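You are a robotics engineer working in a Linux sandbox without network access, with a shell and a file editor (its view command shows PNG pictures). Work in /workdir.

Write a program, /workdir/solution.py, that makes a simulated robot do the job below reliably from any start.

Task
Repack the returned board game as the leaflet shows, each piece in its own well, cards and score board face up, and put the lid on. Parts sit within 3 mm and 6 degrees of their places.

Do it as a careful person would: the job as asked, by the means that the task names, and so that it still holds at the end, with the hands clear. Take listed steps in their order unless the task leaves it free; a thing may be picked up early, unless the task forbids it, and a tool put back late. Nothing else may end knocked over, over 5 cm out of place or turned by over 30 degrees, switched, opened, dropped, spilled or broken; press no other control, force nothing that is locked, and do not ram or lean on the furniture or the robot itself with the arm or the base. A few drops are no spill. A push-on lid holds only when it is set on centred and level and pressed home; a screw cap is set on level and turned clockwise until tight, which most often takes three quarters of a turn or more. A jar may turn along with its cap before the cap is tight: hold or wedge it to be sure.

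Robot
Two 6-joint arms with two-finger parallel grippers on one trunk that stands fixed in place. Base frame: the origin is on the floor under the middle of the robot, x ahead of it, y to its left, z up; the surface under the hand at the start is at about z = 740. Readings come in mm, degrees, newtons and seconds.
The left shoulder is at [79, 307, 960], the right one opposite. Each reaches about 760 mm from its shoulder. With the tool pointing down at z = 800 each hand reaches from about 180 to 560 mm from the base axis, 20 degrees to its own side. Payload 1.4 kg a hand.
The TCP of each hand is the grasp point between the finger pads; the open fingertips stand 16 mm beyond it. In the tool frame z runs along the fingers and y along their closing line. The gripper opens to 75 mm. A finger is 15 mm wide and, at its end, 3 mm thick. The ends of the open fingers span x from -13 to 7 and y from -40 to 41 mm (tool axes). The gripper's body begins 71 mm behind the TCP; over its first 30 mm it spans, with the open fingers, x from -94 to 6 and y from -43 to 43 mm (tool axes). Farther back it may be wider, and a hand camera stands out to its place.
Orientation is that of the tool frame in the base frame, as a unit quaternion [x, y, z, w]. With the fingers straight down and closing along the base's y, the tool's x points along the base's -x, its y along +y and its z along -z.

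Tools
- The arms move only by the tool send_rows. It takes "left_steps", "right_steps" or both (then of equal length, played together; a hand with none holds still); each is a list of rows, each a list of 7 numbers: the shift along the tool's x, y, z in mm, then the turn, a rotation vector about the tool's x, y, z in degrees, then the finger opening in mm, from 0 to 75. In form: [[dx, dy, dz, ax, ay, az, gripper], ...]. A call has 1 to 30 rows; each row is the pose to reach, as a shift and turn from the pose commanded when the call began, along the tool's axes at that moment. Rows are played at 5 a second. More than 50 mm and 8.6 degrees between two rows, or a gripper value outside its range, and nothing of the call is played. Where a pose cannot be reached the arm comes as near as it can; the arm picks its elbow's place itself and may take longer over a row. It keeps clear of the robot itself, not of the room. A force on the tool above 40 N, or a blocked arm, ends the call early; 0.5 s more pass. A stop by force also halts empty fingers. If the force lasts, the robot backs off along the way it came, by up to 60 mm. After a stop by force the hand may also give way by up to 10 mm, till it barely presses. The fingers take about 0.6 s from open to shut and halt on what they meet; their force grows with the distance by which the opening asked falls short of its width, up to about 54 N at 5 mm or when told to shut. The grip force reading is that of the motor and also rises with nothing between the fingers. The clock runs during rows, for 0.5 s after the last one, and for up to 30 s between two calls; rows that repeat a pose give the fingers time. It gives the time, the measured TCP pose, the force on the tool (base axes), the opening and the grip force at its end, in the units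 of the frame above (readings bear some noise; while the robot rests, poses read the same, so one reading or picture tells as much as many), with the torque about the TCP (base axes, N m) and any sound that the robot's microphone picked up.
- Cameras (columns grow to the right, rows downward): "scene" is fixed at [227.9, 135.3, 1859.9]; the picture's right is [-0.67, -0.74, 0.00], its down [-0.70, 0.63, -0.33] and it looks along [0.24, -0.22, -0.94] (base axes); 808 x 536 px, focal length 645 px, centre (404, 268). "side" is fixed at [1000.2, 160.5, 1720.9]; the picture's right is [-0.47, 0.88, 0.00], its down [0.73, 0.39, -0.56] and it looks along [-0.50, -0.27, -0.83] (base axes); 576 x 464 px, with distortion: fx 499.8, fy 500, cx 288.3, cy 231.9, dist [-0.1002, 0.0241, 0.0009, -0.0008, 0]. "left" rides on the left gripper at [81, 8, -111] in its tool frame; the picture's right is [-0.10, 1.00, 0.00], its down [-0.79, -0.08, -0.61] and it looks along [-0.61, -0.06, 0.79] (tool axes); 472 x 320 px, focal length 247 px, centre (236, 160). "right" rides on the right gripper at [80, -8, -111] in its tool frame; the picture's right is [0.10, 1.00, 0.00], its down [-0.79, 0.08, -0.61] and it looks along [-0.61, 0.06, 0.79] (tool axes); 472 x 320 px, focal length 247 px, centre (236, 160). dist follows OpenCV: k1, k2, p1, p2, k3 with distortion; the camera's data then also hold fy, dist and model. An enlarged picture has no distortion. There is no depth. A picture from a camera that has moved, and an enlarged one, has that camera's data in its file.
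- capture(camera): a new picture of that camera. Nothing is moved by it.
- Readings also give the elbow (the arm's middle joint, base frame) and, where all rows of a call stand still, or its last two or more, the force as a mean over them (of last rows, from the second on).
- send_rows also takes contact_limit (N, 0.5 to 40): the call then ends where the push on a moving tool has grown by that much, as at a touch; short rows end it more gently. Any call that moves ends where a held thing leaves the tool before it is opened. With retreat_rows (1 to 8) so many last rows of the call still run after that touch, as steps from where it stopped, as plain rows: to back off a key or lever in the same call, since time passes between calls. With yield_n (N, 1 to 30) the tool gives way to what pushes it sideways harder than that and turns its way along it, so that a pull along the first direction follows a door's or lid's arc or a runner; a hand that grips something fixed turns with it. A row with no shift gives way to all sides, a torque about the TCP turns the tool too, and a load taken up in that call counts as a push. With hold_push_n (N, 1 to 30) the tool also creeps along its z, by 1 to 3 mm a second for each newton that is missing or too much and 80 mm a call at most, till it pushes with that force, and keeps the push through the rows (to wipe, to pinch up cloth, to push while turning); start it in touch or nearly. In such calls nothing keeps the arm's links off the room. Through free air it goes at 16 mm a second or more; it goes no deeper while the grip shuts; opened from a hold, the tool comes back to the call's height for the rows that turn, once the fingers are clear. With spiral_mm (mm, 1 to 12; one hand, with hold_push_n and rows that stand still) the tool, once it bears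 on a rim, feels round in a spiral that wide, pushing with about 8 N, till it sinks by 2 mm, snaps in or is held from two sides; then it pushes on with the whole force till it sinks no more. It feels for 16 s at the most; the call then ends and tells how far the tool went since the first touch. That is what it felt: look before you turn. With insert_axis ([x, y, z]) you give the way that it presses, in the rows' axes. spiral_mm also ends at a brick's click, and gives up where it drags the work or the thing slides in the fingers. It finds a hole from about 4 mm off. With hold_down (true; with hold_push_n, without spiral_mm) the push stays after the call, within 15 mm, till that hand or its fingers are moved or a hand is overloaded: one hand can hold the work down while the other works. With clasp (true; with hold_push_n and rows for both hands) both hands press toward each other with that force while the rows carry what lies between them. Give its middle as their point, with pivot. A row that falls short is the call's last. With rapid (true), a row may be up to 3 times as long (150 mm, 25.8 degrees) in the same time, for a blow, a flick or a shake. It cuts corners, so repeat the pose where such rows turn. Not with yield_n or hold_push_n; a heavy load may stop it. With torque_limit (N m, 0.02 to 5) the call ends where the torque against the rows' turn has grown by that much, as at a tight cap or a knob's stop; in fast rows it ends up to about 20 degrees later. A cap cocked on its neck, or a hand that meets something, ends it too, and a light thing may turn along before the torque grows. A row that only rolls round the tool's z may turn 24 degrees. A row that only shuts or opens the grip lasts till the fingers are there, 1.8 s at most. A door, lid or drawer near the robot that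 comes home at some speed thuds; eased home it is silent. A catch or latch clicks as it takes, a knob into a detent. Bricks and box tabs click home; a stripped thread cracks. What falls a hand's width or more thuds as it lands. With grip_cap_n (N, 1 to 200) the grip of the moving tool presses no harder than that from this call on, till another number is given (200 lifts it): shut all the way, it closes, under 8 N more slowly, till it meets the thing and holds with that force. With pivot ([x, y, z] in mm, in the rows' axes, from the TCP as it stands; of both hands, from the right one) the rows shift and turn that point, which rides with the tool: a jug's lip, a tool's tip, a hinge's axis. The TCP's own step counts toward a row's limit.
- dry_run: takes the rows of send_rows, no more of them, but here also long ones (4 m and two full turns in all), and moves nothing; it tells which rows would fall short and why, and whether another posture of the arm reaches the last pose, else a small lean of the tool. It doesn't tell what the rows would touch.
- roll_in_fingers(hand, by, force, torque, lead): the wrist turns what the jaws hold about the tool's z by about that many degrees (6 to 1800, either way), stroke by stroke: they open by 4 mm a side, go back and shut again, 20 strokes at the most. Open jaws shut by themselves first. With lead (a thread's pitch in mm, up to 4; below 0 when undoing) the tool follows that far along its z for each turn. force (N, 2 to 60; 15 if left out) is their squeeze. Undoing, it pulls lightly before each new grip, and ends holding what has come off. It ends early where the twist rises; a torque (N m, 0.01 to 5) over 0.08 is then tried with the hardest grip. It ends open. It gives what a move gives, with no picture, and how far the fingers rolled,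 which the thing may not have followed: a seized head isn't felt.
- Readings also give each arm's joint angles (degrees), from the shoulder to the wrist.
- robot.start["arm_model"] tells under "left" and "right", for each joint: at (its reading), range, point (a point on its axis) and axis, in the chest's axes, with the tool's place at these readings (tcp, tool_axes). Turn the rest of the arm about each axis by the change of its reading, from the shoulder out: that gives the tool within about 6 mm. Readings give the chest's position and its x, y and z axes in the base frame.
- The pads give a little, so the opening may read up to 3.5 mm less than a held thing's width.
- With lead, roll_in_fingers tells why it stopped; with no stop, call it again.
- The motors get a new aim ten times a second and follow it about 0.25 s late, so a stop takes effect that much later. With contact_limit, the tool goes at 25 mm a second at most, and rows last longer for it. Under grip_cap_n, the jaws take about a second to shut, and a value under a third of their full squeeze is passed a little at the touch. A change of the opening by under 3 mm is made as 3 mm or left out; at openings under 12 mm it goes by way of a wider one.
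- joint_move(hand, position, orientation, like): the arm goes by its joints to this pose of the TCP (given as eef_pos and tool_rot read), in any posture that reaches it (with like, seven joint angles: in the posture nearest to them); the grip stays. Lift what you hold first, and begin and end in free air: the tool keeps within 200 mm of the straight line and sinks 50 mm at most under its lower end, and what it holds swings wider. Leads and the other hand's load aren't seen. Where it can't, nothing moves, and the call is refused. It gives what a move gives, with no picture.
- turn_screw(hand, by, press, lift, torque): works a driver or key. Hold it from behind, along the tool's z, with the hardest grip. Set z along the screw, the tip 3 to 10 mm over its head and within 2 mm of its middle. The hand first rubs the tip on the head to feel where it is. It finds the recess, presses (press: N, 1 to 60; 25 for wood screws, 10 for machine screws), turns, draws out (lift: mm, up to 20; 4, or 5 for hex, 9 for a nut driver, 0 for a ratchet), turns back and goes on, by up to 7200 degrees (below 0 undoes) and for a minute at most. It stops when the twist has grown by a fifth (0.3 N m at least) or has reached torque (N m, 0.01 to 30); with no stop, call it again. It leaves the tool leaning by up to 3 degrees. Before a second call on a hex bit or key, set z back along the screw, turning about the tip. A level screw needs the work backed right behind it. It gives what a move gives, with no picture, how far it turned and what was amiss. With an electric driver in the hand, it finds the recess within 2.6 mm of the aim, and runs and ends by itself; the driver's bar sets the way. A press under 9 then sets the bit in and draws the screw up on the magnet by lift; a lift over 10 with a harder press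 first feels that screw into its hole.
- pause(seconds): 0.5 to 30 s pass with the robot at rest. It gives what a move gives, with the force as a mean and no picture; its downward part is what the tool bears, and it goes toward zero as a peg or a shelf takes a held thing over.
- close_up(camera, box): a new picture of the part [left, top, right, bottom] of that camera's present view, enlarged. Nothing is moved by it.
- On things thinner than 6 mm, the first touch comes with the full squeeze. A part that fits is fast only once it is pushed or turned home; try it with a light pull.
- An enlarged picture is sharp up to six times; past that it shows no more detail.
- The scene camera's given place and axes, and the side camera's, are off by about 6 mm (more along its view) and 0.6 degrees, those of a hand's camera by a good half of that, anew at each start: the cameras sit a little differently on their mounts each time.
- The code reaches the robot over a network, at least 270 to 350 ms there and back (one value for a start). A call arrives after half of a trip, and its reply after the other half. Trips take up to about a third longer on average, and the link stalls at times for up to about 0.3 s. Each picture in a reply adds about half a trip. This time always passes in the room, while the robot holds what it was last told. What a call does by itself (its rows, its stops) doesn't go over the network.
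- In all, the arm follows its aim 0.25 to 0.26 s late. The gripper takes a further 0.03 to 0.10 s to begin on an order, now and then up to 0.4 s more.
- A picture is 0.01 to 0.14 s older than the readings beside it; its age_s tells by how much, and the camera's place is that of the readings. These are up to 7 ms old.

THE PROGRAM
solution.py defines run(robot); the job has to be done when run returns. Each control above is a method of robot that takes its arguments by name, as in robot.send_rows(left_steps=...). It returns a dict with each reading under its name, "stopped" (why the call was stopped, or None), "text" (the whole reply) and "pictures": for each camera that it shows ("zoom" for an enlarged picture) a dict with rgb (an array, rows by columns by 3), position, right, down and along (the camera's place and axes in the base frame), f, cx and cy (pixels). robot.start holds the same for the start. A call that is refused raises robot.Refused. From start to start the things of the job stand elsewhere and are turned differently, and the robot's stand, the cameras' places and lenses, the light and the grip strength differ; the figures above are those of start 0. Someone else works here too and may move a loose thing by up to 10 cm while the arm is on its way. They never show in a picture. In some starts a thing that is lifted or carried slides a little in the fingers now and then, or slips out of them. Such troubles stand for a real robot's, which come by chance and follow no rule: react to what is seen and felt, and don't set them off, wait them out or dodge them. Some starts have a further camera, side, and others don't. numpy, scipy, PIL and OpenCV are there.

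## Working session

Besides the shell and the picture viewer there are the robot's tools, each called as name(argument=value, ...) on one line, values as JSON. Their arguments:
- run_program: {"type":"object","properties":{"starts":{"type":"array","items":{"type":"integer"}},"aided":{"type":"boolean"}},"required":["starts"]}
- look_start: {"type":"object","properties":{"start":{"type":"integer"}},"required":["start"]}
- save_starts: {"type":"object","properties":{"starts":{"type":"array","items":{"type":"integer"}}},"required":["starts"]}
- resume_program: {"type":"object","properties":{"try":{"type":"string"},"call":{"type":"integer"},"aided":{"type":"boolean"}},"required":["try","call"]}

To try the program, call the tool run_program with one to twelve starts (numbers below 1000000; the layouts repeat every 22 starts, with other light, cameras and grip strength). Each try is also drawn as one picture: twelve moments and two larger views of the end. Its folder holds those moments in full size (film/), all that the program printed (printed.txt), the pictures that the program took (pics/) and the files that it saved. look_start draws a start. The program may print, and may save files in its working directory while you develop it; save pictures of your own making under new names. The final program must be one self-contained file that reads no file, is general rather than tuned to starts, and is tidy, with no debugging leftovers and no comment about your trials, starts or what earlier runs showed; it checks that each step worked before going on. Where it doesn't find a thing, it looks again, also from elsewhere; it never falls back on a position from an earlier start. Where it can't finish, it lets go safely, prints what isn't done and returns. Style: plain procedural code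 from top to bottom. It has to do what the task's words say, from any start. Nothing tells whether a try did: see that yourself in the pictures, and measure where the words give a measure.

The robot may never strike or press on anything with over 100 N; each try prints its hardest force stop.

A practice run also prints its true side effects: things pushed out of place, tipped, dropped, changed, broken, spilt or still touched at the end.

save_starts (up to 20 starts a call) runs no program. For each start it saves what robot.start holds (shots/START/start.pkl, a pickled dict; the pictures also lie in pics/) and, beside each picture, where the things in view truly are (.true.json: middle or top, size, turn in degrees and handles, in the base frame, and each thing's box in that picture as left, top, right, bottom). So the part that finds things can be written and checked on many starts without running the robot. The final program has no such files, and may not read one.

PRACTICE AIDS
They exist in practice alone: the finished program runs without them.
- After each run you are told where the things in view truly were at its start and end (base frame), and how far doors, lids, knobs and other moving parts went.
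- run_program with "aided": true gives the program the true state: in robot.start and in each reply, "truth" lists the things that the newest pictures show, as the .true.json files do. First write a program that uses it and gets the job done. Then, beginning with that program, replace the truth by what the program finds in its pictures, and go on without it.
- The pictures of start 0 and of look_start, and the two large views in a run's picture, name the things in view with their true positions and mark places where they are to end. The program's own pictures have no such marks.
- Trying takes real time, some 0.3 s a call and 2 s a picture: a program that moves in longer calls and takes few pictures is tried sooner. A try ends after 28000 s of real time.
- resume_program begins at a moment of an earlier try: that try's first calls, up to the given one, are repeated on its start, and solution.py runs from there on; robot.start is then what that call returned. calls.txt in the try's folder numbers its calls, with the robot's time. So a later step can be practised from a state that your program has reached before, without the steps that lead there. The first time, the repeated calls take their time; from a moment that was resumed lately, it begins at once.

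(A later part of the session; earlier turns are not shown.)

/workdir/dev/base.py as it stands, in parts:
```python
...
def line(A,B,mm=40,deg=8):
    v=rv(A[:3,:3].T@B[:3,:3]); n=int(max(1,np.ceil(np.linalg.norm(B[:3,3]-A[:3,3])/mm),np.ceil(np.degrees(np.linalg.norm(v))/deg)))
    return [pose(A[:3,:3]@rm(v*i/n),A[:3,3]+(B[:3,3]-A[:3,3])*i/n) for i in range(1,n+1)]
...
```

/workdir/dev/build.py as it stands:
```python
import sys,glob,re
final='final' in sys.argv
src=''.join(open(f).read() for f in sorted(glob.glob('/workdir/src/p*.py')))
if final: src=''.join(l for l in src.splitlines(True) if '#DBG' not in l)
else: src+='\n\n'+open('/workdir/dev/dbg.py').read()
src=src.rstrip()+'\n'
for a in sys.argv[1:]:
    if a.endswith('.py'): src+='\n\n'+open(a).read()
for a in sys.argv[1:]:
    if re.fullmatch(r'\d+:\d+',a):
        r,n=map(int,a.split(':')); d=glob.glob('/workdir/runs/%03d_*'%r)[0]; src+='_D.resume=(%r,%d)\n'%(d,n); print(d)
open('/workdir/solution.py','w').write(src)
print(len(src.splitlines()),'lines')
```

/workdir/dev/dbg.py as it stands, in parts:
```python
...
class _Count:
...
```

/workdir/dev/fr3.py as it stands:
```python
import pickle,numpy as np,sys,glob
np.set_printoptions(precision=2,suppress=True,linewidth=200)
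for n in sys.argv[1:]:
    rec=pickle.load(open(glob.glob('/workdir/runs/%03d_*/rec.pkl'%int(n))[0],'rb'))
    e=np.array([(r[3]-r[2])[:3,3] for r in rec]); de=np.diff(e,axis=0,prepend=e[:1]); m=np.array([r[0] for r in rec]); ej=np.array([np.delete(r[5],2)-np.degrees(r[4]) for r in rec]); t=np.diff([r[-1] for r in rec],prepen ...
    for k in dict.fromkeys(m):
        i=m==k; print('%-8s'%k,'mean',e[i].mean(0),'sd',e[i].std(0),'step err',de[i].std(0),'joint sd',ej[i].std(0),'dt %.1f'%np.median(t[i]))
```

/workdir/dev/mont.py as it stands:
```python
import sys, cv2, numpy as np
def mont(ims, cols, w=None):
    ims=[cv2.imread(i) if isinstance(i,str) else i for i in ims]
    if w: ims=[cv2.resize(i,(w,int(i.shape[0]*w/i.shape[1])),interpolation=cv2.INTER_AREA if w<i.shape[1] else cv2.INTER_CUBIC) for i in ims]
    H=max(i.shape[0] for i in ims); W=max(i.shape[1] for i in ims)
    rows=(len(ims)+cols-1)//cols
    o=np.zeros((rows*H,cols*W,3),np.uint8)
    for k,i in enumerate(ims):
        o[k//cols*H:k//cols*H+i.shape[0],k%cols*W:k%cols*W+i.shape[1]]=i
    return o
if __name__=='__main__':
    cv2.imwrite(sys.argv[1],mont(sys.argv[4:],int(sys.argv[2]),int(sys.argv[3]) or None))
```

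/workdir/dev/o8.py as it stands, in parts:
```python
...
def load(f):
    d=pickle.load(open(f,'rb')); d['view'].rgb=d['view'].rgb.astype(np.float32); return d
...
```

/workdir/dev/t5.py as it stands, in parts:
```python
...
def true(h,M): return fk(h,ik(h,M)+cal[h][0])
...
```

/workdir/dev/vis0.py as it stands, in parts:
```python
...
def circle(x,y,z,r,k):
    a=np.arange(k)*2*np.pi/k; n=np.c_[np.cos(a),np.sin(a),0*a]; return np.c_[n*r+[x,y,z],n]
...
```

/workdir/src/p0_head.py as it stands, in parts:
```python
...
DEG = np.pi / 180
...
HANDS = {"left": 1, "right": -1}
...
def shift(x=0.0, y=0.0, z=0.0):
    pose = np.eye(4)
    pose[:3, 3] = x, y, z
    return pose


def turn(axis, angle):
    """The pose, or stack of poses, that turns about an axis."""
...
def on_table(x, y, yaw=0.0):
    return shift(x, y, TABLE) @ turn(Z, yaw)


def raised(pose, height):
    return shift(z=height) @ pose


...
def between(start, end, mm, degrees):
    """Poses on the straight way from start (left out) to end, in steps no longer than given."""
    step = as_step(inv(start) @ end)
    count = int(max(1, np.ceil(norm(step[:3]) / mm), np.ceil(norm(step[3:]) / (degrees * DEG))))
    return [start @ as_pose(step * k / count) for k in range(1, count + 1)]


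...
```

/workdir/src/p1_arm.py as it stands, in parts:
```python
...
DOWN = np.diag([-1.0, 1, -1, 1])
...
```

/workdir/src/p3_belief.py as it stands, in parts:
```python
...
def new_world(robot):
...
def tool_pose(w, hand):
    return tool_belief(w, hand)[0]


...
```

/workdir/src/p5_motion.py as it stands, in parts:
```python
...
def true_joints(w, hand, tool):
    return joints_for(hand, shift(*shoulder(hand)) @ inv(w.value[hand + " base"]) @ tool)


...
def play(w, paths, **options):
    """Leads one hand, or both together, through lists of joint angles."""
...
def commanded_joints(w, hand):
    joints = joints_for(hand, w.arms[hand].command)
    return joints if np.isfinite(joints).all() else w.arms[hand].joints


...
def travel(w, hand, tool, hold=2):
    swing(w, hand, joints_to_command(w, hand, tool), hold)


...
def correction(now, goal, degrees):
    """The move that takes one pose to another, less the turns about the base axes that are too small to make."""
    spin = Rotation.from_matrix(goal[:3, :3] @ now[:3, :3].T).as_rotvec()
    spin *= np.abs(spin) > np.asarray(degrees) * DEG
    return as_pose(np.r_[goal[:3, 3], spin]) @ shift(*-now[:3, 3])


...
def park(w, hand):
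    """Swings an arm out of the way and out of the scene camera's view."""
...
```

run_program(starts=[0,18])

```text
start 0: the program ran to its end; ended at 514 s after 292 calls; force stops 0; side effects: none; picture: runs/024_start0/film.png
truly, at the start (base frame, mm): blue game box middle [520.0, -90.0, 764.0], turned -90.0 degrees; game pawn middle [540.0, 180.0, 756.0], turned 149.0 degrees; game pawn middle [454.0, 135.0, 756.0], turned -132.0 degrees; game pawn middle [630.0, 105.0, 756.0], turned -15.0 degrees; game pawn middle [590.0, 267.0, 756.0], turned -69.0 degrees; game die middle [345.0, -62.0, 749.0], turned 5.0 degrees; game die middle [477.0, -233.0, 749.0], turned -30.0 degrees; sand timer middle [536.0, 254.0, 775.0], turned -60.0 degrees; token tub middle [538.0, 127.0, 753.0], turned 75.0 degrees; card pack middle [653.0, -49.0, 749.0], turned 141.0 degrees; card pack middle [455.0, 295.0, 749.0], turned 108.0 degrees; score board middle [288.0, -284.0, 746.0], turned -58.0 degrees; picture lid middle [549.0, -427.0, 756.0], turned 106.0 degrees
truly, at the end (base frame, mm): blue game box middle [520.0, -90.0, 764.0], turned -90.0 degrees; game pawn middle [540.0, 180.0, 756.0], turned 149.0 degrees; game pawn middle [454.0, 135.0, 756.0], turned -132.0 degrees; game pawn middle [630.0, 105.0, 756.0], turned -15.0 degrees; game pawn middle [590.0, 267.0, 756.0], turned -69.0 degrees; game die middle [345.0, -62.0, 749.0], turned 5.0 degrees; game die middle [477.0, -233.0, 749.0], turned -30.0 degrees; sand timer middle [536.0, 254.0, 775.0], turned -60.0 degrees; token tub middle [538.0, 127.0, 753.0], turned 75.0 degrees; card pack middle [653.0, -49.0, 749.0], turned 141.0 degrees; card pack middle [455.0, 295.0, 749.0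], turned 108.0 degrees; score board middle [288.0, -284.0, 746.0], turned -58.0 degrees; picture lid middle [549.0, -427.0, 756.0], turned 106.0 degrees

start 18: the program ran to its end; ended at 496 s after 292 calls; force stops 0; side effects: none; picture: runs/024_start18/film.png
truly, at the start (base frame, mm): blue game box middle [413.0, -58.0, 764.0], turned 11.0 degrees; game pawn middle [515.0, 106.0, 756.0], turned 36.0 degrees; game pawn middle [640.0, 43.0, 756.0], turned -170.0 degrees; game pawn middle [314.0, 286.0, 756.0], turned 8.0 degrees; game pawn middle [531.0, 294.0, 756.0], turned 124.0 degrees; game die middle [387.0, 75.0, 749.0], turned 54.0 degrees; game die middle [575.0, 147.0, 749.0], turned 41.0 degrees; sand timer middle [479.0, 172.0, 775.0], turned -115.0 degrees; token tub middle [491.0, 374.0, 753.0], turned -122.0 degrees; card pack middle [389.0, 201.0, 749.0], turned -171.0 degrees; card pack middle [653.0, 287.0, 749.0], turned 153.0 degrees; score board middle [364.0, -389.0, 746.0], turned 157.0 degrees; picture lid middle [572.0, -299.0, 756.0], turned -86.0 degrees
truly, at the end (base frame, mm): blue game box middle [413.0, -58.0, 764.0], turned 11.0 degrees; game pawn middle [515.0, 106.0, 756.0], turned 36.0 degrees; game pawn middle [640.0, 43.0, 756.0], turned -170.0 degrees; game pawn middle [314.0, 286.0, 756.0], turned 8.0 degrees; game pawn middle [531.0, 294.0, 756.0], turned 124.0 degrees; game die middle [387.0, 75.0, 749.0], turned 54.0 degrees; game die middle [575.0, 147.0, 749.0], turned 41.0 degrees; sand timer middle [479.0, 172.0, 775.0], turned -115.0 degrees; token tub middle [491.0, 374.0, 753.0], turned -122.0 degrees; card pack middle [389.0, 201.0, 749.0], turned -171.0 degrees; card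 pack middle [653.0, 287.0, 749.0], turned 153.0 degrees; score board middle [364.0, -389.0, 746.0], turned 157.0 degrees; picture lid middle [572.0, -299.0, 756.0], turned -86.0 degrees
```

```bash
cd /workdir && python dev/fr3.py 24 25
```

```text
1        mean [-1.08  0.31 -0.26] sd [0.78 0.48 0.97] step err [0.82 0.59 1.  ] joint sd [0.07 0.28 0.36 0.36 0.05 0.2 ] dt 1.0
1+1      mean [-0.97  0.62 -0.18] sd [0.78 0.68 1.08] step err [0.98 0.71 0.9 ] joint sd [0.06 0.16 0.19 0.18 0.05 0.14] dt 1.2
1+5      mean [-0.7   0.7  -0.79] sd [1.09 0.83 1.28] step err [0.85 0.84 1.13] joint sd [0.07 0.16 0.28 0.14 0.03 0.26] dt 2.0
1+14     mean [-0.46  0.72 -0.3 ] sd [0.97 0.66 1.  ] step err [0.66 0.51 0.73] joint sd [0.07 0.17 0.17 0.18 0.   0.17] dt 3.8
ramp6    mean [-0.01  0.57 -0.98] sd [0.73 0.57 1.19] step err [0.73 0.63 1.05] joint sd [0.06 0.22 0.17 0.19 0.03 0.13] dt 2.0
ramp6+4  mean [-0.26  0.4  -0.18] sd [0.71 0.47 1.12] step err [0.69 0.67 0.98] joint sd [0.06 0.19 0.15 0.19 0.   0.14] dt 2.8
contact  mean [-0.08  0.44 -0.64] sd [0.54 0.57 0.88] step err [0.68 0.57 0.99] joint sd [0.06 0.22 0.23 0.25 0.   0.1 ] dt 1.2
rapid    mean [-0.35  0.07 -0.81] sd [0.71 0.56 1.33] step err [0.9  0.74 0.97] joint sd [0.04 0.33 0.27 0.22 0.   0.18] dt 1.2
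zero     mean [-0.41  0.25  0.39] sd [0.18 0.13 0.32] step err [0.06 0.11 0.06] joint sd [0.   0.05 0.04 0.05 0.05 0.  ] dt 1.2
s0.1     mean [-0.77  0.36 -0.29] sd [0.42 0.53 0.59] step err [0.29 0.41 0.41] joint sd [0.05 0.08 0.12 0.07 0.   0.03] dt 1.2
s0.3     mean [-1.17  0.26 -0.38] sd [0.36 0.36 0.71] step err [0.37 0.31 0.47] joint sd [0.05 0.15 0.2  0.14 0.   0.11] dt 1.2
s3.0     mean [ 0.04  0.22 -1.5 ] sd [0.93 0.97 1.17] step err [0.93 1.17 1.46] joint sd [0.08 0.23 0.17 0.27 0.   0.35] dt 1.2Traceback (most recent call last):
  File "/workdir/dev/fr3.py", line 4, in <module>
    rec=pickle.load(open(glob.glob('/workdir/runs/%03d_*/rec.pkl'%int(n))[0],'rb'))
                         ~~~~~~~~~~~~~~~~~~~~~~~~~~~~~~~~~~~~~~~~~~~~~~~~^^^
IndexError: list index out of range
```

```bash
cd /workdir && sed -i "s#glob.glob('/workdir/runs/%03d_\*/rec.pkl'%int(n))\[0\]#'/workdir/runs/%s/rec.pkl'%n#" dev/fr3.py && python dev/fr3.py 024_start18; python - <<'E'
import pickle,numpy as np
np.set_printoptions(precision=2,suppress=True,linewidth=200)
for n in ('024_start0','024_start18'):
    rec=pickle.load(open('/workdir/runs/%s/rec.pkl'%n,'rb'))
    c=np.degrees([r[4] for r in rec]); q=np.array([np.delete(r[5],2) for r in rec]); dc=np.diff(c,axis=0); dq=np.diff(q,axis=0); e=(c-q)
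    for j in (0,1,2,3,5):
        pre=(c[1:]-q[:-1])[:,j]; post=e[1:,j]; bins=[-3,-1,-.6,-.4,-.25,-.1,.1,.25,.4,.6,1,3]
        print(n,j,' '.join('%5.2f±%.2f'%(post[i].mean(),post[i].std()) if i.sum()>2 else '    -     ' for a,b in zip(bins,bins[1:]) for i in [(pre>a)&(pre<=b)]))
E
```

```text
1        mean [-1.08  0.31 -0.26] sd [0.78 0.48 0.97] step err [0.82 0.59 1.  ] joint sd [0.07 0.28 0.36 0.36 0.05 0.2 ] dt 1.0
1+1      mean [-0.97  0.62 -0.18] sd [0.78 0.68 1.08] step err [0.98 0.71 0.9 ] joint sd [0.06 0.16 0.19 0.18 0.05 0.14] dt 1.2
1+5      mean [-0.7   0.7  -0.79] sd [1.09 0.83 1.28] step err [0.85 0.84 1.13] joint sd [0.07 0.16 0.28 0.14 0.03 0.26] dt 2.0
1+14     mean [-0.46  0.72 -0.3 ] sd [0.97 0.66 1.  ] step err [0.66 0.51 0.73] joint sd [0.07 0.17 0.17 0.18 0.   0.17] dt 3.8
ramp6    mean [-0.01  0.57 -0.98] sd [0.73 0.57 1.19] step err [0.73 0.63 1.05] joint sd [0.06 0.22 0.17 0.19 0.03 0.13] dt 2.0
ramp6+4  mean [-0.26  0.4  -0.18] sd [0.71 0.47 1.12] step err [0.69 0.67 0.98] joint sd [0.06 0.19 0.15 0.19 0.   0.14] dt 2.8
contact  mean [-0.08  0.44 -0.64] sd [0.54 0.57 0.88] step err [0.68 0.57 0.99] joint sd [0.06 0.22 0.23 0.25 0.   0.1 ] dt 1.2
rapid    mean [-0.35  0.07 -0.81] sd [0.71 0.56 1.33] step err [0.9  0.74 0.97] joint sd [0.04 0.33 0.27 0.22 0.   0.18] dt 1.2
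zero     mean [-0.41  0.25  0.39] sd [0.18 0.13 0.32] step err [0.06 0.11 0.06] joint sd [0.   0.05 0.04 0.05 0.05 0.  ] dt 1.2
s0.1     mean [-0.77  0.36 -0.29] sd [0.42 0.53 0.59] step err [0.29 0.41 0.41] joint sd [0.05 0.08 0.12 0.07 0.   0.03] dt 1.2
s0.3     mean [-1.17  0.26 -0.38] sd [0.36 0.36 0.71] step err [0.37 0.31 0.47] joint sd [0.05 0.15 0.2  0.14 0.   0.11] dt 1.2
s3.0     mean [ 0.04  0.22 -1.5 ] sd [0.93 0.97 1.17] step err [0.93 1.17 1.46] joint sd [0.08 0.23 0.17 0.27 0.   0.35] dt 1.2
024_start0 0     -          -      -0.08±0.07 -0.09±0.06 -0.08±0.05 -0.01±0.06  0.06±0.07  0.10±0.10     -          -          -     
024_start0 1 -0.44±0.05 -0.40±0.09 -0.42±0.08 -0.29±0.05 -0.16±0.06  0.00±0.07  0.14±0.06  0.18±0.08  0.23±0.14  0.27±0.08     -     
024_start0 2 -0.21±0.16 -0.31±0.24 -0.25±0.18 -0.18±0.16 -0.13±0.09  0.01±0.09  0.11±0.12  0.20±0.13  0.20±0.21  0.17±0.12  0.13±0.24
024_start0 3 -0.33±0.06     -      -0.28±0.12 -0.24±0.11 -0.12±0.05  0.01±0.06  0.17±0.06  0.26±0.08  0.39±0.07  0.39±0.06  0.41±0.08
024_start0 5     -          -          -      -0.28±0.05 -0.14±0.04 -0.00±0.06  0.15±0.05  0.31±0.05  0.41±0.04  0.52±0.02     -     
024_start18 0     -          -      -0.00±0.06 -0.07±0.06 -0.06±0.06 -0.00±0.05  0.06±0.05  0.07±0.05     -          -          -     
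024_start18 1 -0.41±0.03 -0.37±0.11 -0.37±0.05 -0.27±0.06 -0.15±0.06 -0.03±0.06  0.12±0.05  0.24±0.09  0.32±0.13  0.33±0.13     -     
024_start18 2 -0.35±0.21 -0.39±0.32 -0.20±0.18 -0.18±0.15 -0.12±0.12  0.00±0.11  0.11±0.09  0.16±0.19  0.13±0.18  0.16±0.21  0.12±0.18
024_start18 3     -      -0.23±0.16 -0.33±0.11 -0.25±0.08 -0.14±0.06  0.00±0.06  0.16±0.06  0.27±0.08  0.41±0.11  0.46±0.17  0.46±0.07
024_start18 5     -          -          -      -0.29±0.04 -0.14±0.06  0.00±0.05  0.17±0.06  0.30±0.05  0.43±0.06  0.55±0.04     -     
```

```bash
cd /workdir && python - <<'E'
import pickle,numpy as np
np.set_printoptions(precision=2,suppress=True,linewidth=220)
rec=pickle.load(open('/workdir/runs/023_start0/rec.pkl','rb')); N=len(rec)//4
for b in range(4):
    R=rec[b*N:(b+1)*N]; c=np.degrees([r[2] for r in R]); q=np.array([np.delete(r[4],2) for r in R]); qi=np.degrees([r[3] for r in R])
    print(b,'c0',c[0],'ik-read sd',(qi-q).std(0))
    print('  j3 err sd per section',np.array([(q-c)[18*k:18*k+18,2].std() for k in range(6)]))
    for k in (0,4,5): print('  sec',k,np.round((q-c)[18*k:18*k+18,2],1))
rec=pickle.load(open('/workdir/runs/024_start0/rec.pkl','rb'))
c=np.degrees([r[4] for r in rec]); q=np.array([np.delete(r[5],2) for r in rec]); m=np.array([r[0] for r in rec]); print(c[0])
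for k in ('s0.1','s0.3'):
    i=m==k; print(k); print((c[i]-c[i][0])[:,2]); print((q[i]-c[i][0])[:,2])
E
```

```text
0 c0 [49.3  36.43 76.94 66.63 90.   19.18] ik-read sd [0.04 0.06 0.08 0.08 0.06 0.05]
  j3 err sd per section [0.32 0.31 0.25 0.18 0.23 0.15]
  sec 0 [-0.  -0.5 -0.5 -0.2 -0.2 -0.2 -0.2 -0.2 -0.3  0.2  0.5  0.5  0.2  0.2  0.2  0.2  0.4  0.4]
  sec 4 [ 0.2  0.1  0.3  0.3  0.5  0.5  0.5  0.4  0.4  0.6  0.5  0.5  0.5  0.5  0.5 -0.1 -0.1 -0.1]
  sec 5 [-0.1 -0.3 -0.3  0.1  0.1  0.1  0.1  0.1  0.1  0.1 -0.2 -0.2  0.1  0.1  0.1  0.1  0.1  0.1]
1 c0 [ 6.2  40.44 71.17 43.51 92.56  5.51] ik-read sd [0.04 0.07 0.12 0.1  0.05 0.05]
  j3 err sd per section [0.13 0.26 0.21 0.27 0.22 0.12]
  sec 0 [ 0.4  0.1 -0.1 -0.1 -0.1 -0.1  0.  -0.1 -0.1 -0.1  0.  -0.1 -0.1  0.   0.   0.2  0.1  0.1]
  sec 4 [ 0.1  0.1  0.1  0.  -0.2 -0.2 -0.1  0.1  0.2  0.2  0.2  0.3  0.5  0.5  0.5  0.5  0.2  0. ]
  sec 5 [0.  0.  0.4 0.4 0.3 0.3 0.4 0.4 0.4 0.4 0.3 0.3 0.4 0.4 0.4 0.4 0.4 0.4]
2 c0 [49.3  36.43 76.94 66.63 90.   19.18] ik-read sd [0.04 0.06 0.09 0.07 0.05 0.06]
  j3 err sd per section [0.25 0.25 0.22 0.19 0.08 0.05]
  sec 0 [ 0.9  0.9  0.4  0.3  0.1  0.1  0.1 -0.  -0.   0.2  0.2  0.2  0.2  0.2  0.2  0.2  0.2  0.3]
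  sec 4 [ 0.1  0.1  0.2  0.2  0.2  0.1  0.1 -0.  -0.   0.1  0.2  0.2  0.2  0.2  0.2  0.3  0.3  0.2]
  sec 5 [0.2 0.3 0.2 0.2 0.2 0.2 0.2 0.2 0.2 0.2 0.2 0.2 0.2 0.1 0.1 0.1 0.1 0.1]
3 c0 [ 6.2  40.44 71.17 43.51 92.56  5.51] ik-read sd [0.04 0.06 0.1  0.09 0.06 0.05]
  j3 err sd per section [0.13 0.31 0.35 0.3  0.41 0.28]
  sec 0 [ 0.1 -0.1 -0.1 -0.6 -0.2 -0.2 -0.1 -0.1 -0.1 -0.3 -0.1 -0.1 -0.2 -0.2 -0.2 -0.2 -0.2 -0.2]
  sec 4 [-0.4  0.2  0.2  0.2 -0.6 -0.5 -0.5  0.4  0.1  0.2 -0.2 -0.5  0.6  0.6  0.6  0.6  0.1  0.1]
  sec 5 [ 0.   0.   0.   0.  -0.7 -0.8  0.1  0.1  0.1  0.1  0.1  0.2  0.1  0.2  0.2 -0.4  0.   0. ]
[47.75 42.22 67.21 70.58 90.    2.75]
s0.1
[0.   0.07 0.12 0.14 0.22 0.31 0.23 0.3  0.35 0.34 0.36 0.36 0.31 0.35 0.34 0.31 0.41 0.46 0.65 0.67 0.69 0.58 0.62 0.6 ]
[0.  0.  0.  0.1 0.1 0.1 0.1 0.1 0.1 0.1 0.1 0.1 0.3 0.3 0.3 0.3 0.7 0.7 0.7 0.8 0.9 0.9 1.1 1.1]
s0.3
[ 0.    0.03  0.14 -0.08  0.02  0.01  0.14  0.31  0.1   0.24  0.24  0.3   0.42  0.48  0.6   0.42  0.65  0.72  0.92  1.27  1.16  1.21  1.25  1.24]
[0.75 0.65 0.65 0.65 0.65 0.65 0.65 0.65 0.65 0.55 0.55 0.55 0.55 0.55 0.55 0.65 0.65 0.65 1.05 1.05 1.15 1.15 1.15 1.15]
```

```bash
cd /workdir && python - <<'E'
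import json,glob
f=sorted(glob.glob('shots/0/pics/*scene*.true.json'))[0]; d=json.load(open(f))
print(type(d), list(d)[:5] if isinstance(d,dict) else len(d))
L=d if isinstance(d,list) else d.get('things',d)
for x in L: print(json.dumps(x)[:330])
E
python dev/mont.py v/a.png 4 400 $(grep -E 'fit .*(tub|timer|die)' runs/021_start0/log.txt | tail -52 | awk '{print $2}' | sed -n '6p;9p;10p;16p;19p;23p;26p;27p;31p;33p;39p;40p' | while read n; do printf "runs/021_start0/dbg/%04d.jpg " $n; done)
```

```text
<class 'dict'> ['time_s', 'things']
{"name": "blue game box", "centre": [520.0, -90.0, 764.0], "size": [220.0, 150.0, 48.0], "yaw": -90.0, "tilt": 0, "foot_top_z": [740.0, 788.0], "box": [313, 209, 464, 355]}
{"name": "game pawn", "centre": [540.0, 180.0, 756.0], "size": [18.0, 18.0, 32.0], "yaw": 149.0, "tilt": 0, "foot_top_z": [740.0, 772.0], "box": [258, 369, 270, 381]}
{"name": "game pawn", "centre": [454.0, 135.0, 756.0], "size": [18.0, 18.0, 32.0], "yaw": -132.0, "tilt": 0, "foot_top_z": [740.0, 772.0], "box": [310, 389, 322, 400]}
{"name": "game pawn", "centre": [630.0, 105.0, 756.0], "size": [18.0, 18.0, 32.0], "yaw": -15.0, "tilt": 0, "foot_top_z": [740.0, 772.0], "box": [260, 303, 272, 315]}
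{"name": "game pawn", "centre": [590.0, 267.0, 756.0], "size": [18.0, 18.0, 32.0], "yaw": -69.0, "tilt": 0, "foot_top_z": [740.0, 772.0], "box": [198, 381, 212, 393]}
{"name": "game die", "centre": [345.0, -62.0, 749.0], "size": [18.0, 18.0, 18.0], "yaw": 5.0, "tilt": 0, "foot_top_z": [740.0, 758.0], "box": [437, 358, 451, 373]}
{"name": "game die", "centre": [477.0, -233.0, 749.0], "size": [18.0, 18.0, 18.0], "yaw": -30.0, "tilt": 0, "foot_top_z": [740.0, 758.0], "box": [457, 244, 469, 257]}
{"name": "sand timer", "centre": [536.0, 254.0, 775.0], "size": [22.0, 22.0, 70.0], "yaw": -60.0, "tilt": 0, "foot_top_z": [740.0, 810.0], "box": [214, 394, 238, 413]}
{"name": "token tub", "centre": [538.0, 127.0, 753.0], "size": [36.0, 36.0, 26.0], "yaw": 75.0, "tilt": 0, "foot_top_z": [740.0, 766.0], "box": [277, 343, 300, 366]}
{"name": "card pack", "centre": [653.0, -49.0, 749.0], "size": [66.0, 45.0, 18.0], "yaw": 141.0, "tilt": 0, "foot_top_z": [740.0, 758.0], "box": [312, 228, 338, 265]}
{"name": "card pack", "centre": [455.0, 295.0, 749.0], "size": [66.0, 45.0, 18.0], "yaw": 108.0, "tilt": 0, "foot_top_z": [740.0, 758.0], "box": [216, 435, 263, 485]}
{"name": "score board", "centre": [288.0, -284.0, 746.0], "size": [200.0, 50.0, 12.0], "yaw": -58.0, "tilt": 0, "foot_top_z": [740.0, 752.0], "box": [531, 252, 581, 364]}
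{"name": "picture lid", "centre": [549.0, -427.0, 756.0], "size": [226.0, 156.0, 32.0], "yaw": 106.0, "tilt": 0, "foot_top_z": [740.0, 772.0], "box": [445, 95, 547, 229]}
```

View /workdir/v/a.png

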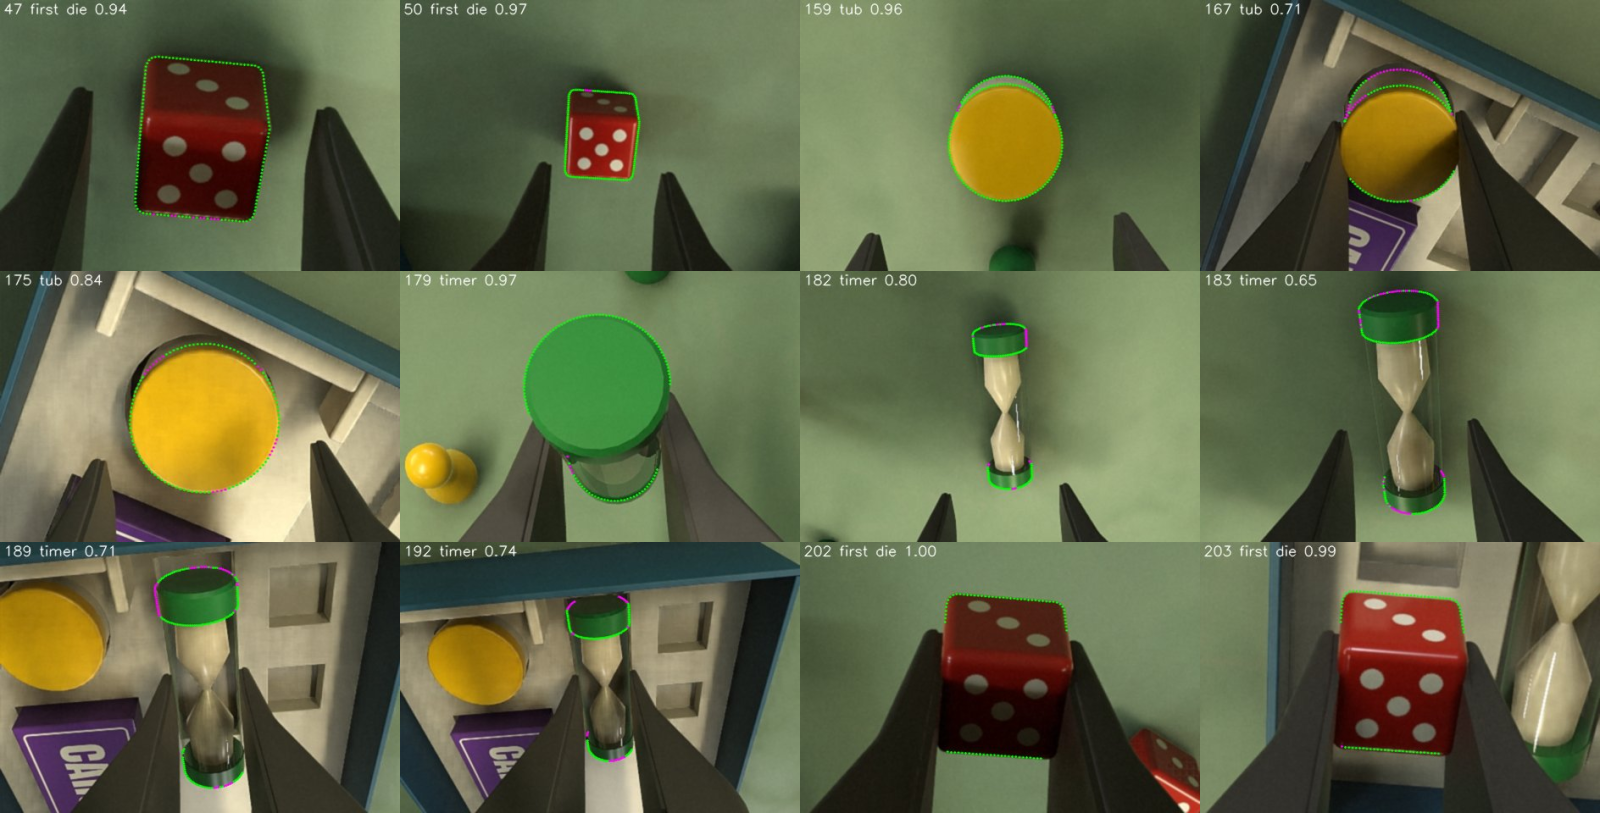

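```bash
cd /workdir && ls runs/021_start0/film | head -30; python -c "
import cv2
a=cv2.imread('runs/021_start0/film.png'); cv2.imwrite('v/a.png',cv2.resize(a[600:,:640],None,fx=2,fy=2,interpolation=cv2.INTER_CUBIC))"
```

```text
00_0s.png
01_55s.png
02_97s.png
03_160s.png
04_239s.png
05_302s.png
06_432s.png
07_532s.png
08_583s.png
09_688s.png
10_776s.png
11_894s.png
```

View /workdir/v/a.png

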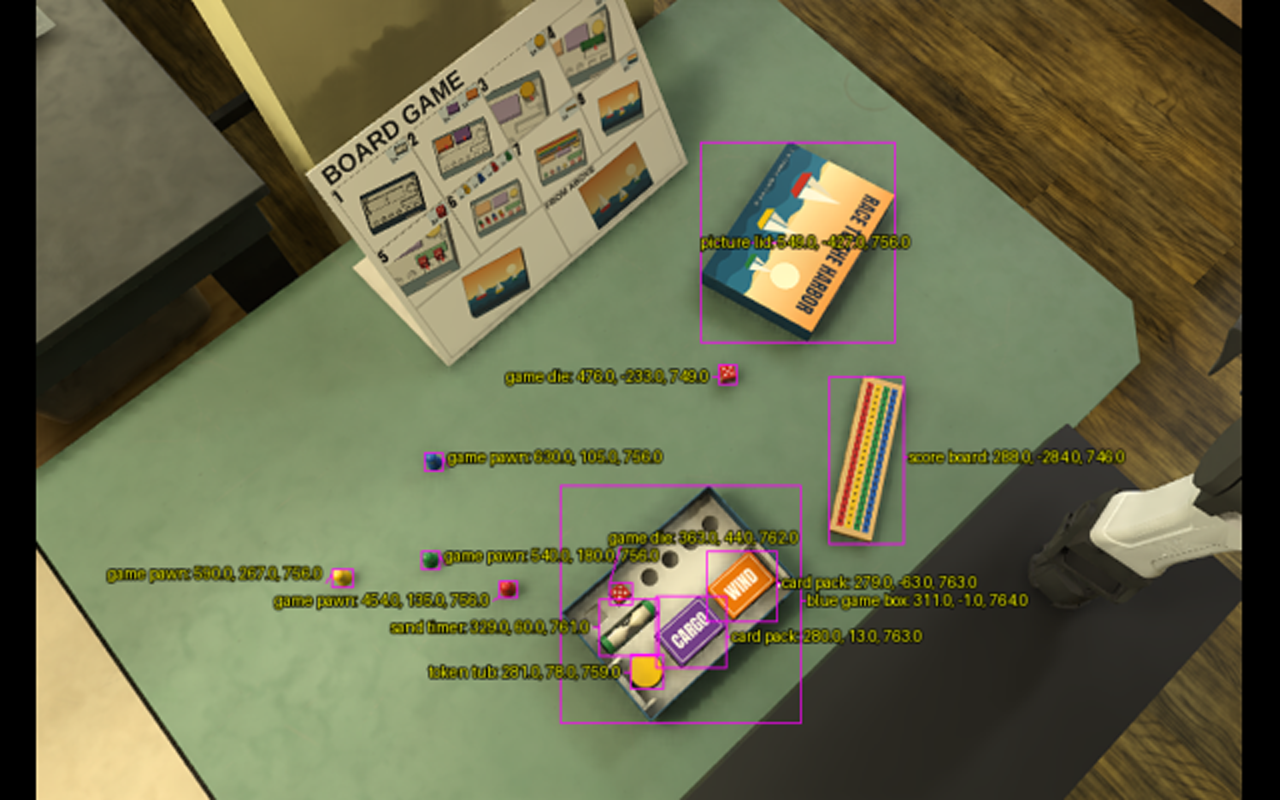

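```bash
cd /workdir && ls v | head -50; ls runs | head -30; ls runs/001*/pics | head -30
```

```text
a.png
b.png
c.png
003_start4
004_start4
005_start1
005_start2
005_start6
006_start1
007_start18
007_start9
008_start18
009_start18
010_start18
011_start18
012_start18
013_start18
014_start18
015_start18
016_start0
016_start11
017_start11
018_start11
019_start11
020_start0
021_start0
022_start0
023_start0
024_start0
024_start18ls: cannot access 'runs/001*/pics': No such file or directory
```

```bash
cd /workdir && for d in pics runs/003_start4/pics runs/004_start4/pics runs/005_start1/pics runs/006_start1/pics; do echo $d $(ls $d | grep png | wc -l); done; python dev/mont.py v/a.png 8 190 $(ls runs/003_start4/pics/*.png runs/004_start4/pics/*.png | head -48)
```

```text
pics 0
runs/003_start4/pics 10
runs/004_start4/pics 5
runs/005_start1/pics 18
runs/006_start1/pics 12
```

View /workdir/v/a.png

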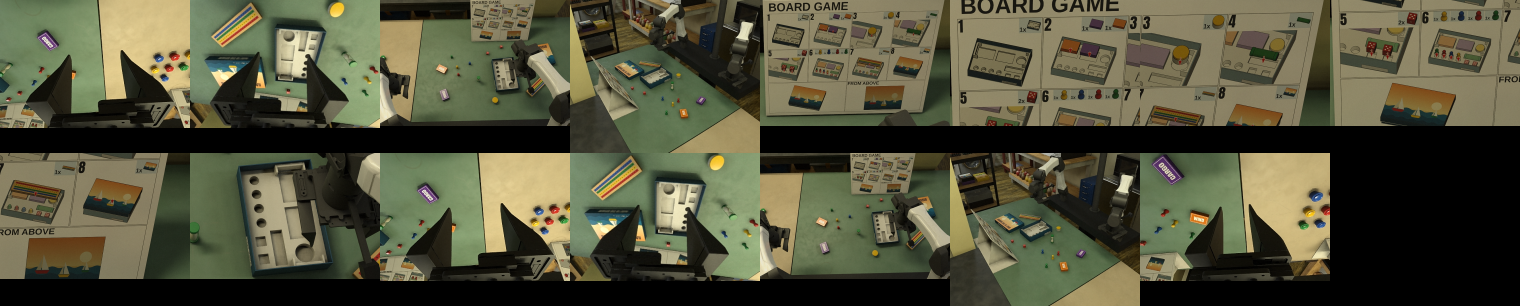

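```bash
cd /workdir && python dev/mont.py v/a.png 2 700 $(ls runs/003_start4/pics/*.png | sed -n '6,9p')
```

```text
(no output)
```

View /workdir/v/a.png

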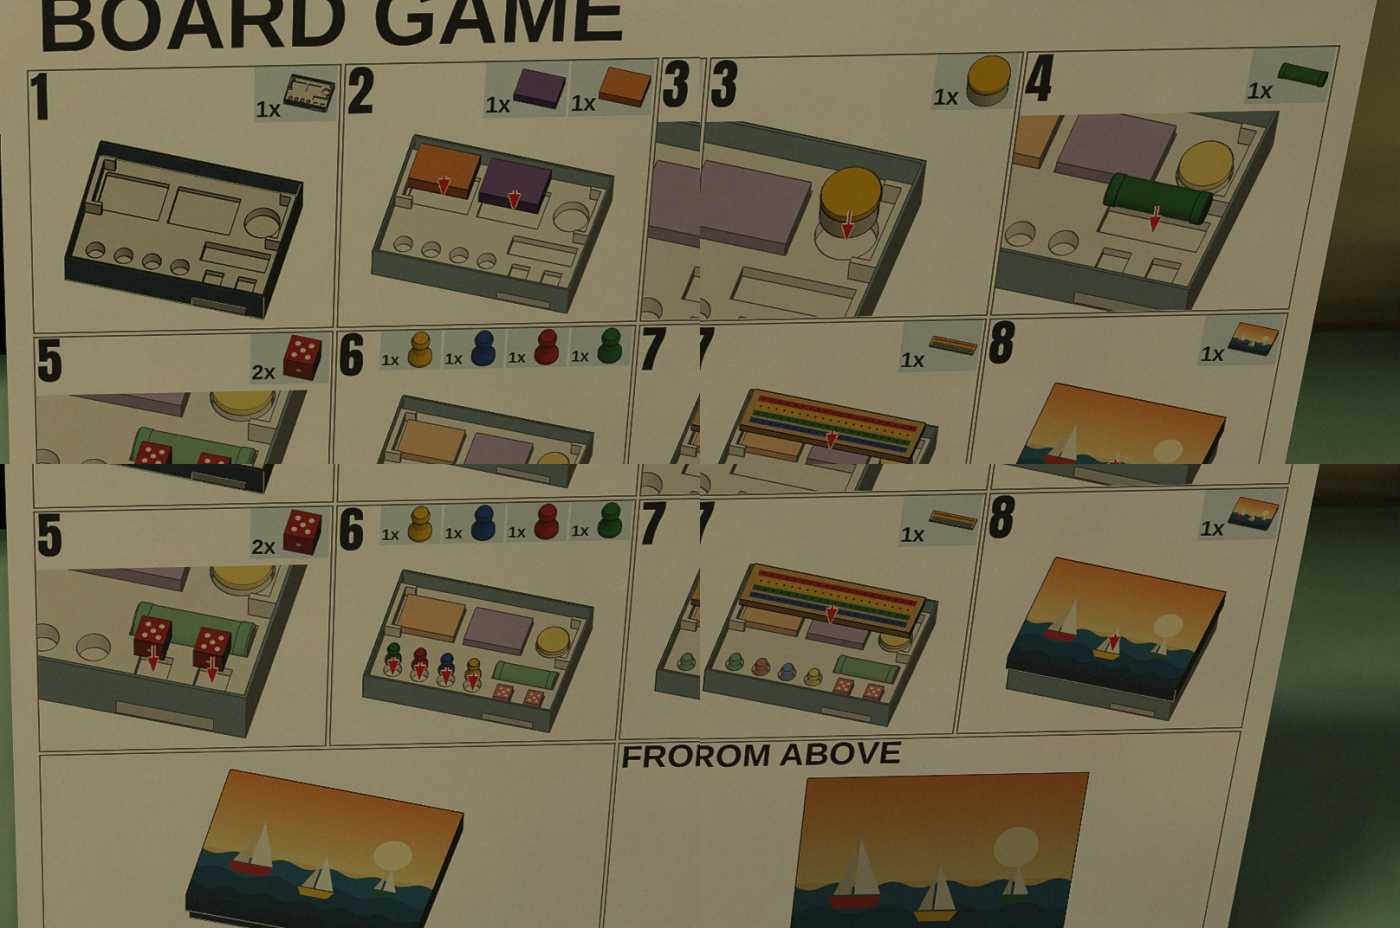

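```bash
cd /workdir && cat > dev/exp_fric.py <<'E'
FR=np.array([0.07,0.33,0.2,0.4,0.45,0.45])*DEG
def lead2(w,h,way,mode,hold=1):
    now=true_joints(w,h,tool_pose(w,h)); q=w.arms[h].joints; lag=commanded_joints(w,h)-q
    mv=true_joints(w,h,np.array(way+way[-1:]*hold))-now
    if mode=='A': new=lag
    else:
        s=np.clip(mv/(0.08*DEG),-1,1)
        new=s*FR*{'B':1,'C':0.7,'D':1,'E':1}[mode]
        if mode in 'DE': new=np.where((s*lag>FR)&(np.abs(s)==1),lag,new)
    play(w,{h:list(q+mv+new)})
def run(robot):
    robot=_Count(robot); w=new_world(robot); rng=np.random.default_rng(1); rec=[]
    for h in HANDS: park(w,h)
    for h,P in (('right',on_table(345,30)@shift(z=100)@turn(Z,90*DEG)@DOWN),('left',on_table(280,-60)@shift(z=100)@turn(Z,-60*DEG)@turn(Y,-10*DEG)@DOWN)):
        travel(w,h,P,3)
        for t in range(12):
          for mode in 'ABCE':
            goal=shift(*rng.normal(0,1.5,3))@P
            errs=[]
            for k in range(6):
                T=tool_pose(w,h); e=(goal-T)[:3,3]; errs.append(e)
                if (np.abs(e)<(0.45,0.45,0.9)).all(): break
                mv=correction(T,goal,1.5)
                if mode=='E' and k: mv=shift(*(e*(0.7,0.7,0.5)))
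                lead2(w,h,between(T,mv@T,2,2),mode)
            d=[]
            for dz in (3,6):
                T=tool_pose(w,h); g=raised(goal,-dz); lead2(w,h,between(T,correction(T,g,1.5)@T,1.5,2),mode); d.append((tool_pose(w,h)-g)[:3,3])
            rec.append((h,mode,errs,d))
        park(w,h)
    _pickle.dump(rec,open('rec.pkl','wb'))
E
cat > dev/fr3.py <<'E'
import pickle,numpy as np,sys,glob
np.set_printoptions(precision=2,suppress=True,linewidth=200)
rec=pickle.load(open('/workdir/runs/%s/rec.pkl'%sys.argv[1],'rb'))
for h in ('right','left'):
  for m in sorted({r[1] for r in rec}):
    R=[r for r in rec if r[0]==h and r[1]==m]; rms=lambda a:np.sqrt((np.array(a)**2).mean(0))
    print(h,m,'n',[len(r[2])-1 for r in R],'first',rms([r[2][1] for r in R if len(r[2])>1]),'later',rms([e for r in R for e in r[2][2:]]),'down',rms([r[3][0] for r in R]),rms([r[3][1] for r in R]))
E
python dev/build.py dev/exp_fric.py
```

```text
2104 lines
```

run_program(starts=[0])

```text
start 0: the program ran to its end; ended at 951 s after 626 calls; force stops 0; side effects: none; picture: runs/025_start0/film.png
truly, at the start (base frame, mm): blue game box middle [520.0, -90.0, 764.0], turned -90.0 degrees; game pawn middle [540.0, 180.0, 756.0], turned 149.0 degrees; game pawn middle [454.0, 135.0, 756.0], turned -132.0 degrees; game pawn middle [630.0, 105.0, 756.0], turned -15.0 degrees; game pawn middle [590.0, 267.0, 756.0], turned -69.0 degrees; game die middle [345.0, -62.0, 749.0], turned 5.0 degrees; game die middle [477.0, -233.0, 749.0], turned -30.0 degrees; sand timer middle [536.0, 254.0, 775.0], turned -60.0 degrees; token tub middle [538.0, 127.0, 753.0], turned 75.0 degrees; card pack middle [653.0, -49.0, 749.0], turned 141.0 degrees; card pack middle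 [455.0, 295.0, 749.0], turned 108.0 degrees; score board middle [288.0, -284.0, 746.0], turned -58.0 degrees; picture lid middle [549.0, -427.0, 756.0], turned 106.0 degrees
truly, at the end (base frame, mm): blue game box middle [520.0, -90.0, 764.0], turned -90.0 degrees; game pawn middle [540.0, 180.0, 756.0], turned 149.0 degrees; game pawn middle [454.0, 135.0, 756.0], turned -132.0 degrees; game pawn middle [630.0, 105.0, 756.0], turned -15.0 degrees; game pawn middle [590.0, 267.0, 756.0], turned -69.0 degrees; game die middle [345.0, -62.0, 749.0], turned 5.0 degrees; game die middle [477.0, -233.0, 749.0], turned -30.0 degrees; sand timer middle [536.0, 254.0, 775.0], turned -60.0 degrees; token tub middle [538.0, 127.0, 753.0], turned 75.0 degrees; card pack middle [653.0, -49.0, 749.0], turned 141.0 degrees; card pack middle [455.0, 295.0, 749.0], turned 108.0 degrees; score board middle [288.0, -284.0, 746.0], turned -58.0 degrees; picture lid middle [549.0, -427.0, 756.0], turned 106.0 degrees
```

```bash
cd /workdir && python dev/fr3.py 025_start0
```

```text
right A n [1, 4, 5, 5, 5, 5, 5, 5, 3, 5, 5, 4] first [1.1  1.41 3.32] later [0.83 1.1  1.61] down [0.63 0.88 1.92] [0.59 0.74 1.88]
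right B n [3, 4, 5, 2, 5, 4, 1, 3, 5, 3, 5, 5] first [0.61 0.44 1.27] later [0.5  0.44 0.98] down [0.43 0.45 1.01] [0.52 0.82 1.06]
right C n [5, 5, 5, 2, 2, 1, 5, 5, 5, 4, 5, 5] first [0.83 0.9  1.58] later [0.59 0.84 1.01] down [0.5  0.45 1.12] [0.5  0.46 0.58]
right E n [1, 2, 5, 1, 2, 3, 5, 4, 5, 5, 5, 5] first [0.89 1.2  1.03] later [0.75 0.87 1.16] down [0.81 0.6  1.51] [0.67 1.09 1.46]
left A n [5, 4, 5, 5, 3, 5, 5, 3, 5, 4, 5, 5] first [1.99 2.16 2.67] later [0.92 1.48 1.49] down [0.99 1.5  1.83] [0.63 0.82 2.25]
left B n [1, 1, 3, 5, 5, 5, 3, 5, 1, 5, 4, 4] first [0.54 0.8  0.86] later [0.6  0.73 0.58] down [0.4  1.03 0.65] [0.61 1.03 1.04]
left C n [2, 5, 5, 5, 4, 2, 4, 5, 5, 5, 4, 4] first [1.07 1.01 1.36] later [0.9  0.84 0.74] down [0.61 1.08 0.83] [0.5  0.82 0.95]
left E n [5, 5, 5, 1, 4, 3, 5, 4, 5, 5, 2, 5] first [1.13 0.7  0.86] later [0.79 0.81 0.86] down [0.59 1.18 1.08] [0.62 0.81 0.78]
```

```bash
cd /workdir && python - <<'E'
import pickle,numpy as np,cv2
rec=pickle.load(open('/workdir/runs/024_start0/rec.pkl','rb'))
c=np.degrees([r[4] for r in rec]); q=np.array([np.delete(r[5],2) for r in rec]); m=np.array([r[0] for r in rec])[1:]
dc=np.diff(c,axis=0); dq=np.diff(q,axis=0); e=(q-c)[1:]; e0=(q-c)[:-1]
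im=np.full((800,1600,3),255,np.uint8)
for col,(name,i) in enumerate((('1row',np.isin(m,['1','1+1','rapid','1+5','1+14','s0.3','s0.1','s3.0'])),('ramp',np.isin(m,['ramp6','ramp6+4'])))):
  for k,j in enumerate((1,2)):
    for row,(x,y,t) in enumerate(((dc,e,'e vs dc'),(dc,dq,'dq vs dc'))):
        ox,oy=(col*2+k)*400+200,row*400+200
        cv2.line(im,(ox-190,oy),(ox+190,oy),(180,)*3); cv2.line(im,(ox,oy-190),(ox,oy+190),(180,)*3); cv2.putText(im,'%s j%d %s'%(name,j+1,t),(ox-190,oy-180),0,.5,0)
        for a,b,p in zip(x[i,j],y[i,j],e0[i,j]): cv2.circle(im,(int(ox+np.clip(a,-1.25,1.25)*150),int(oy-np.clip(b,-1.25,1.25)*150)),3,(255,0,0) if p<-.15 else (0,0,255) if p>.15 else (0,160,0),-1)
cv2.imwrite('v/a.png',im)
E
```

```text
(no output)
```

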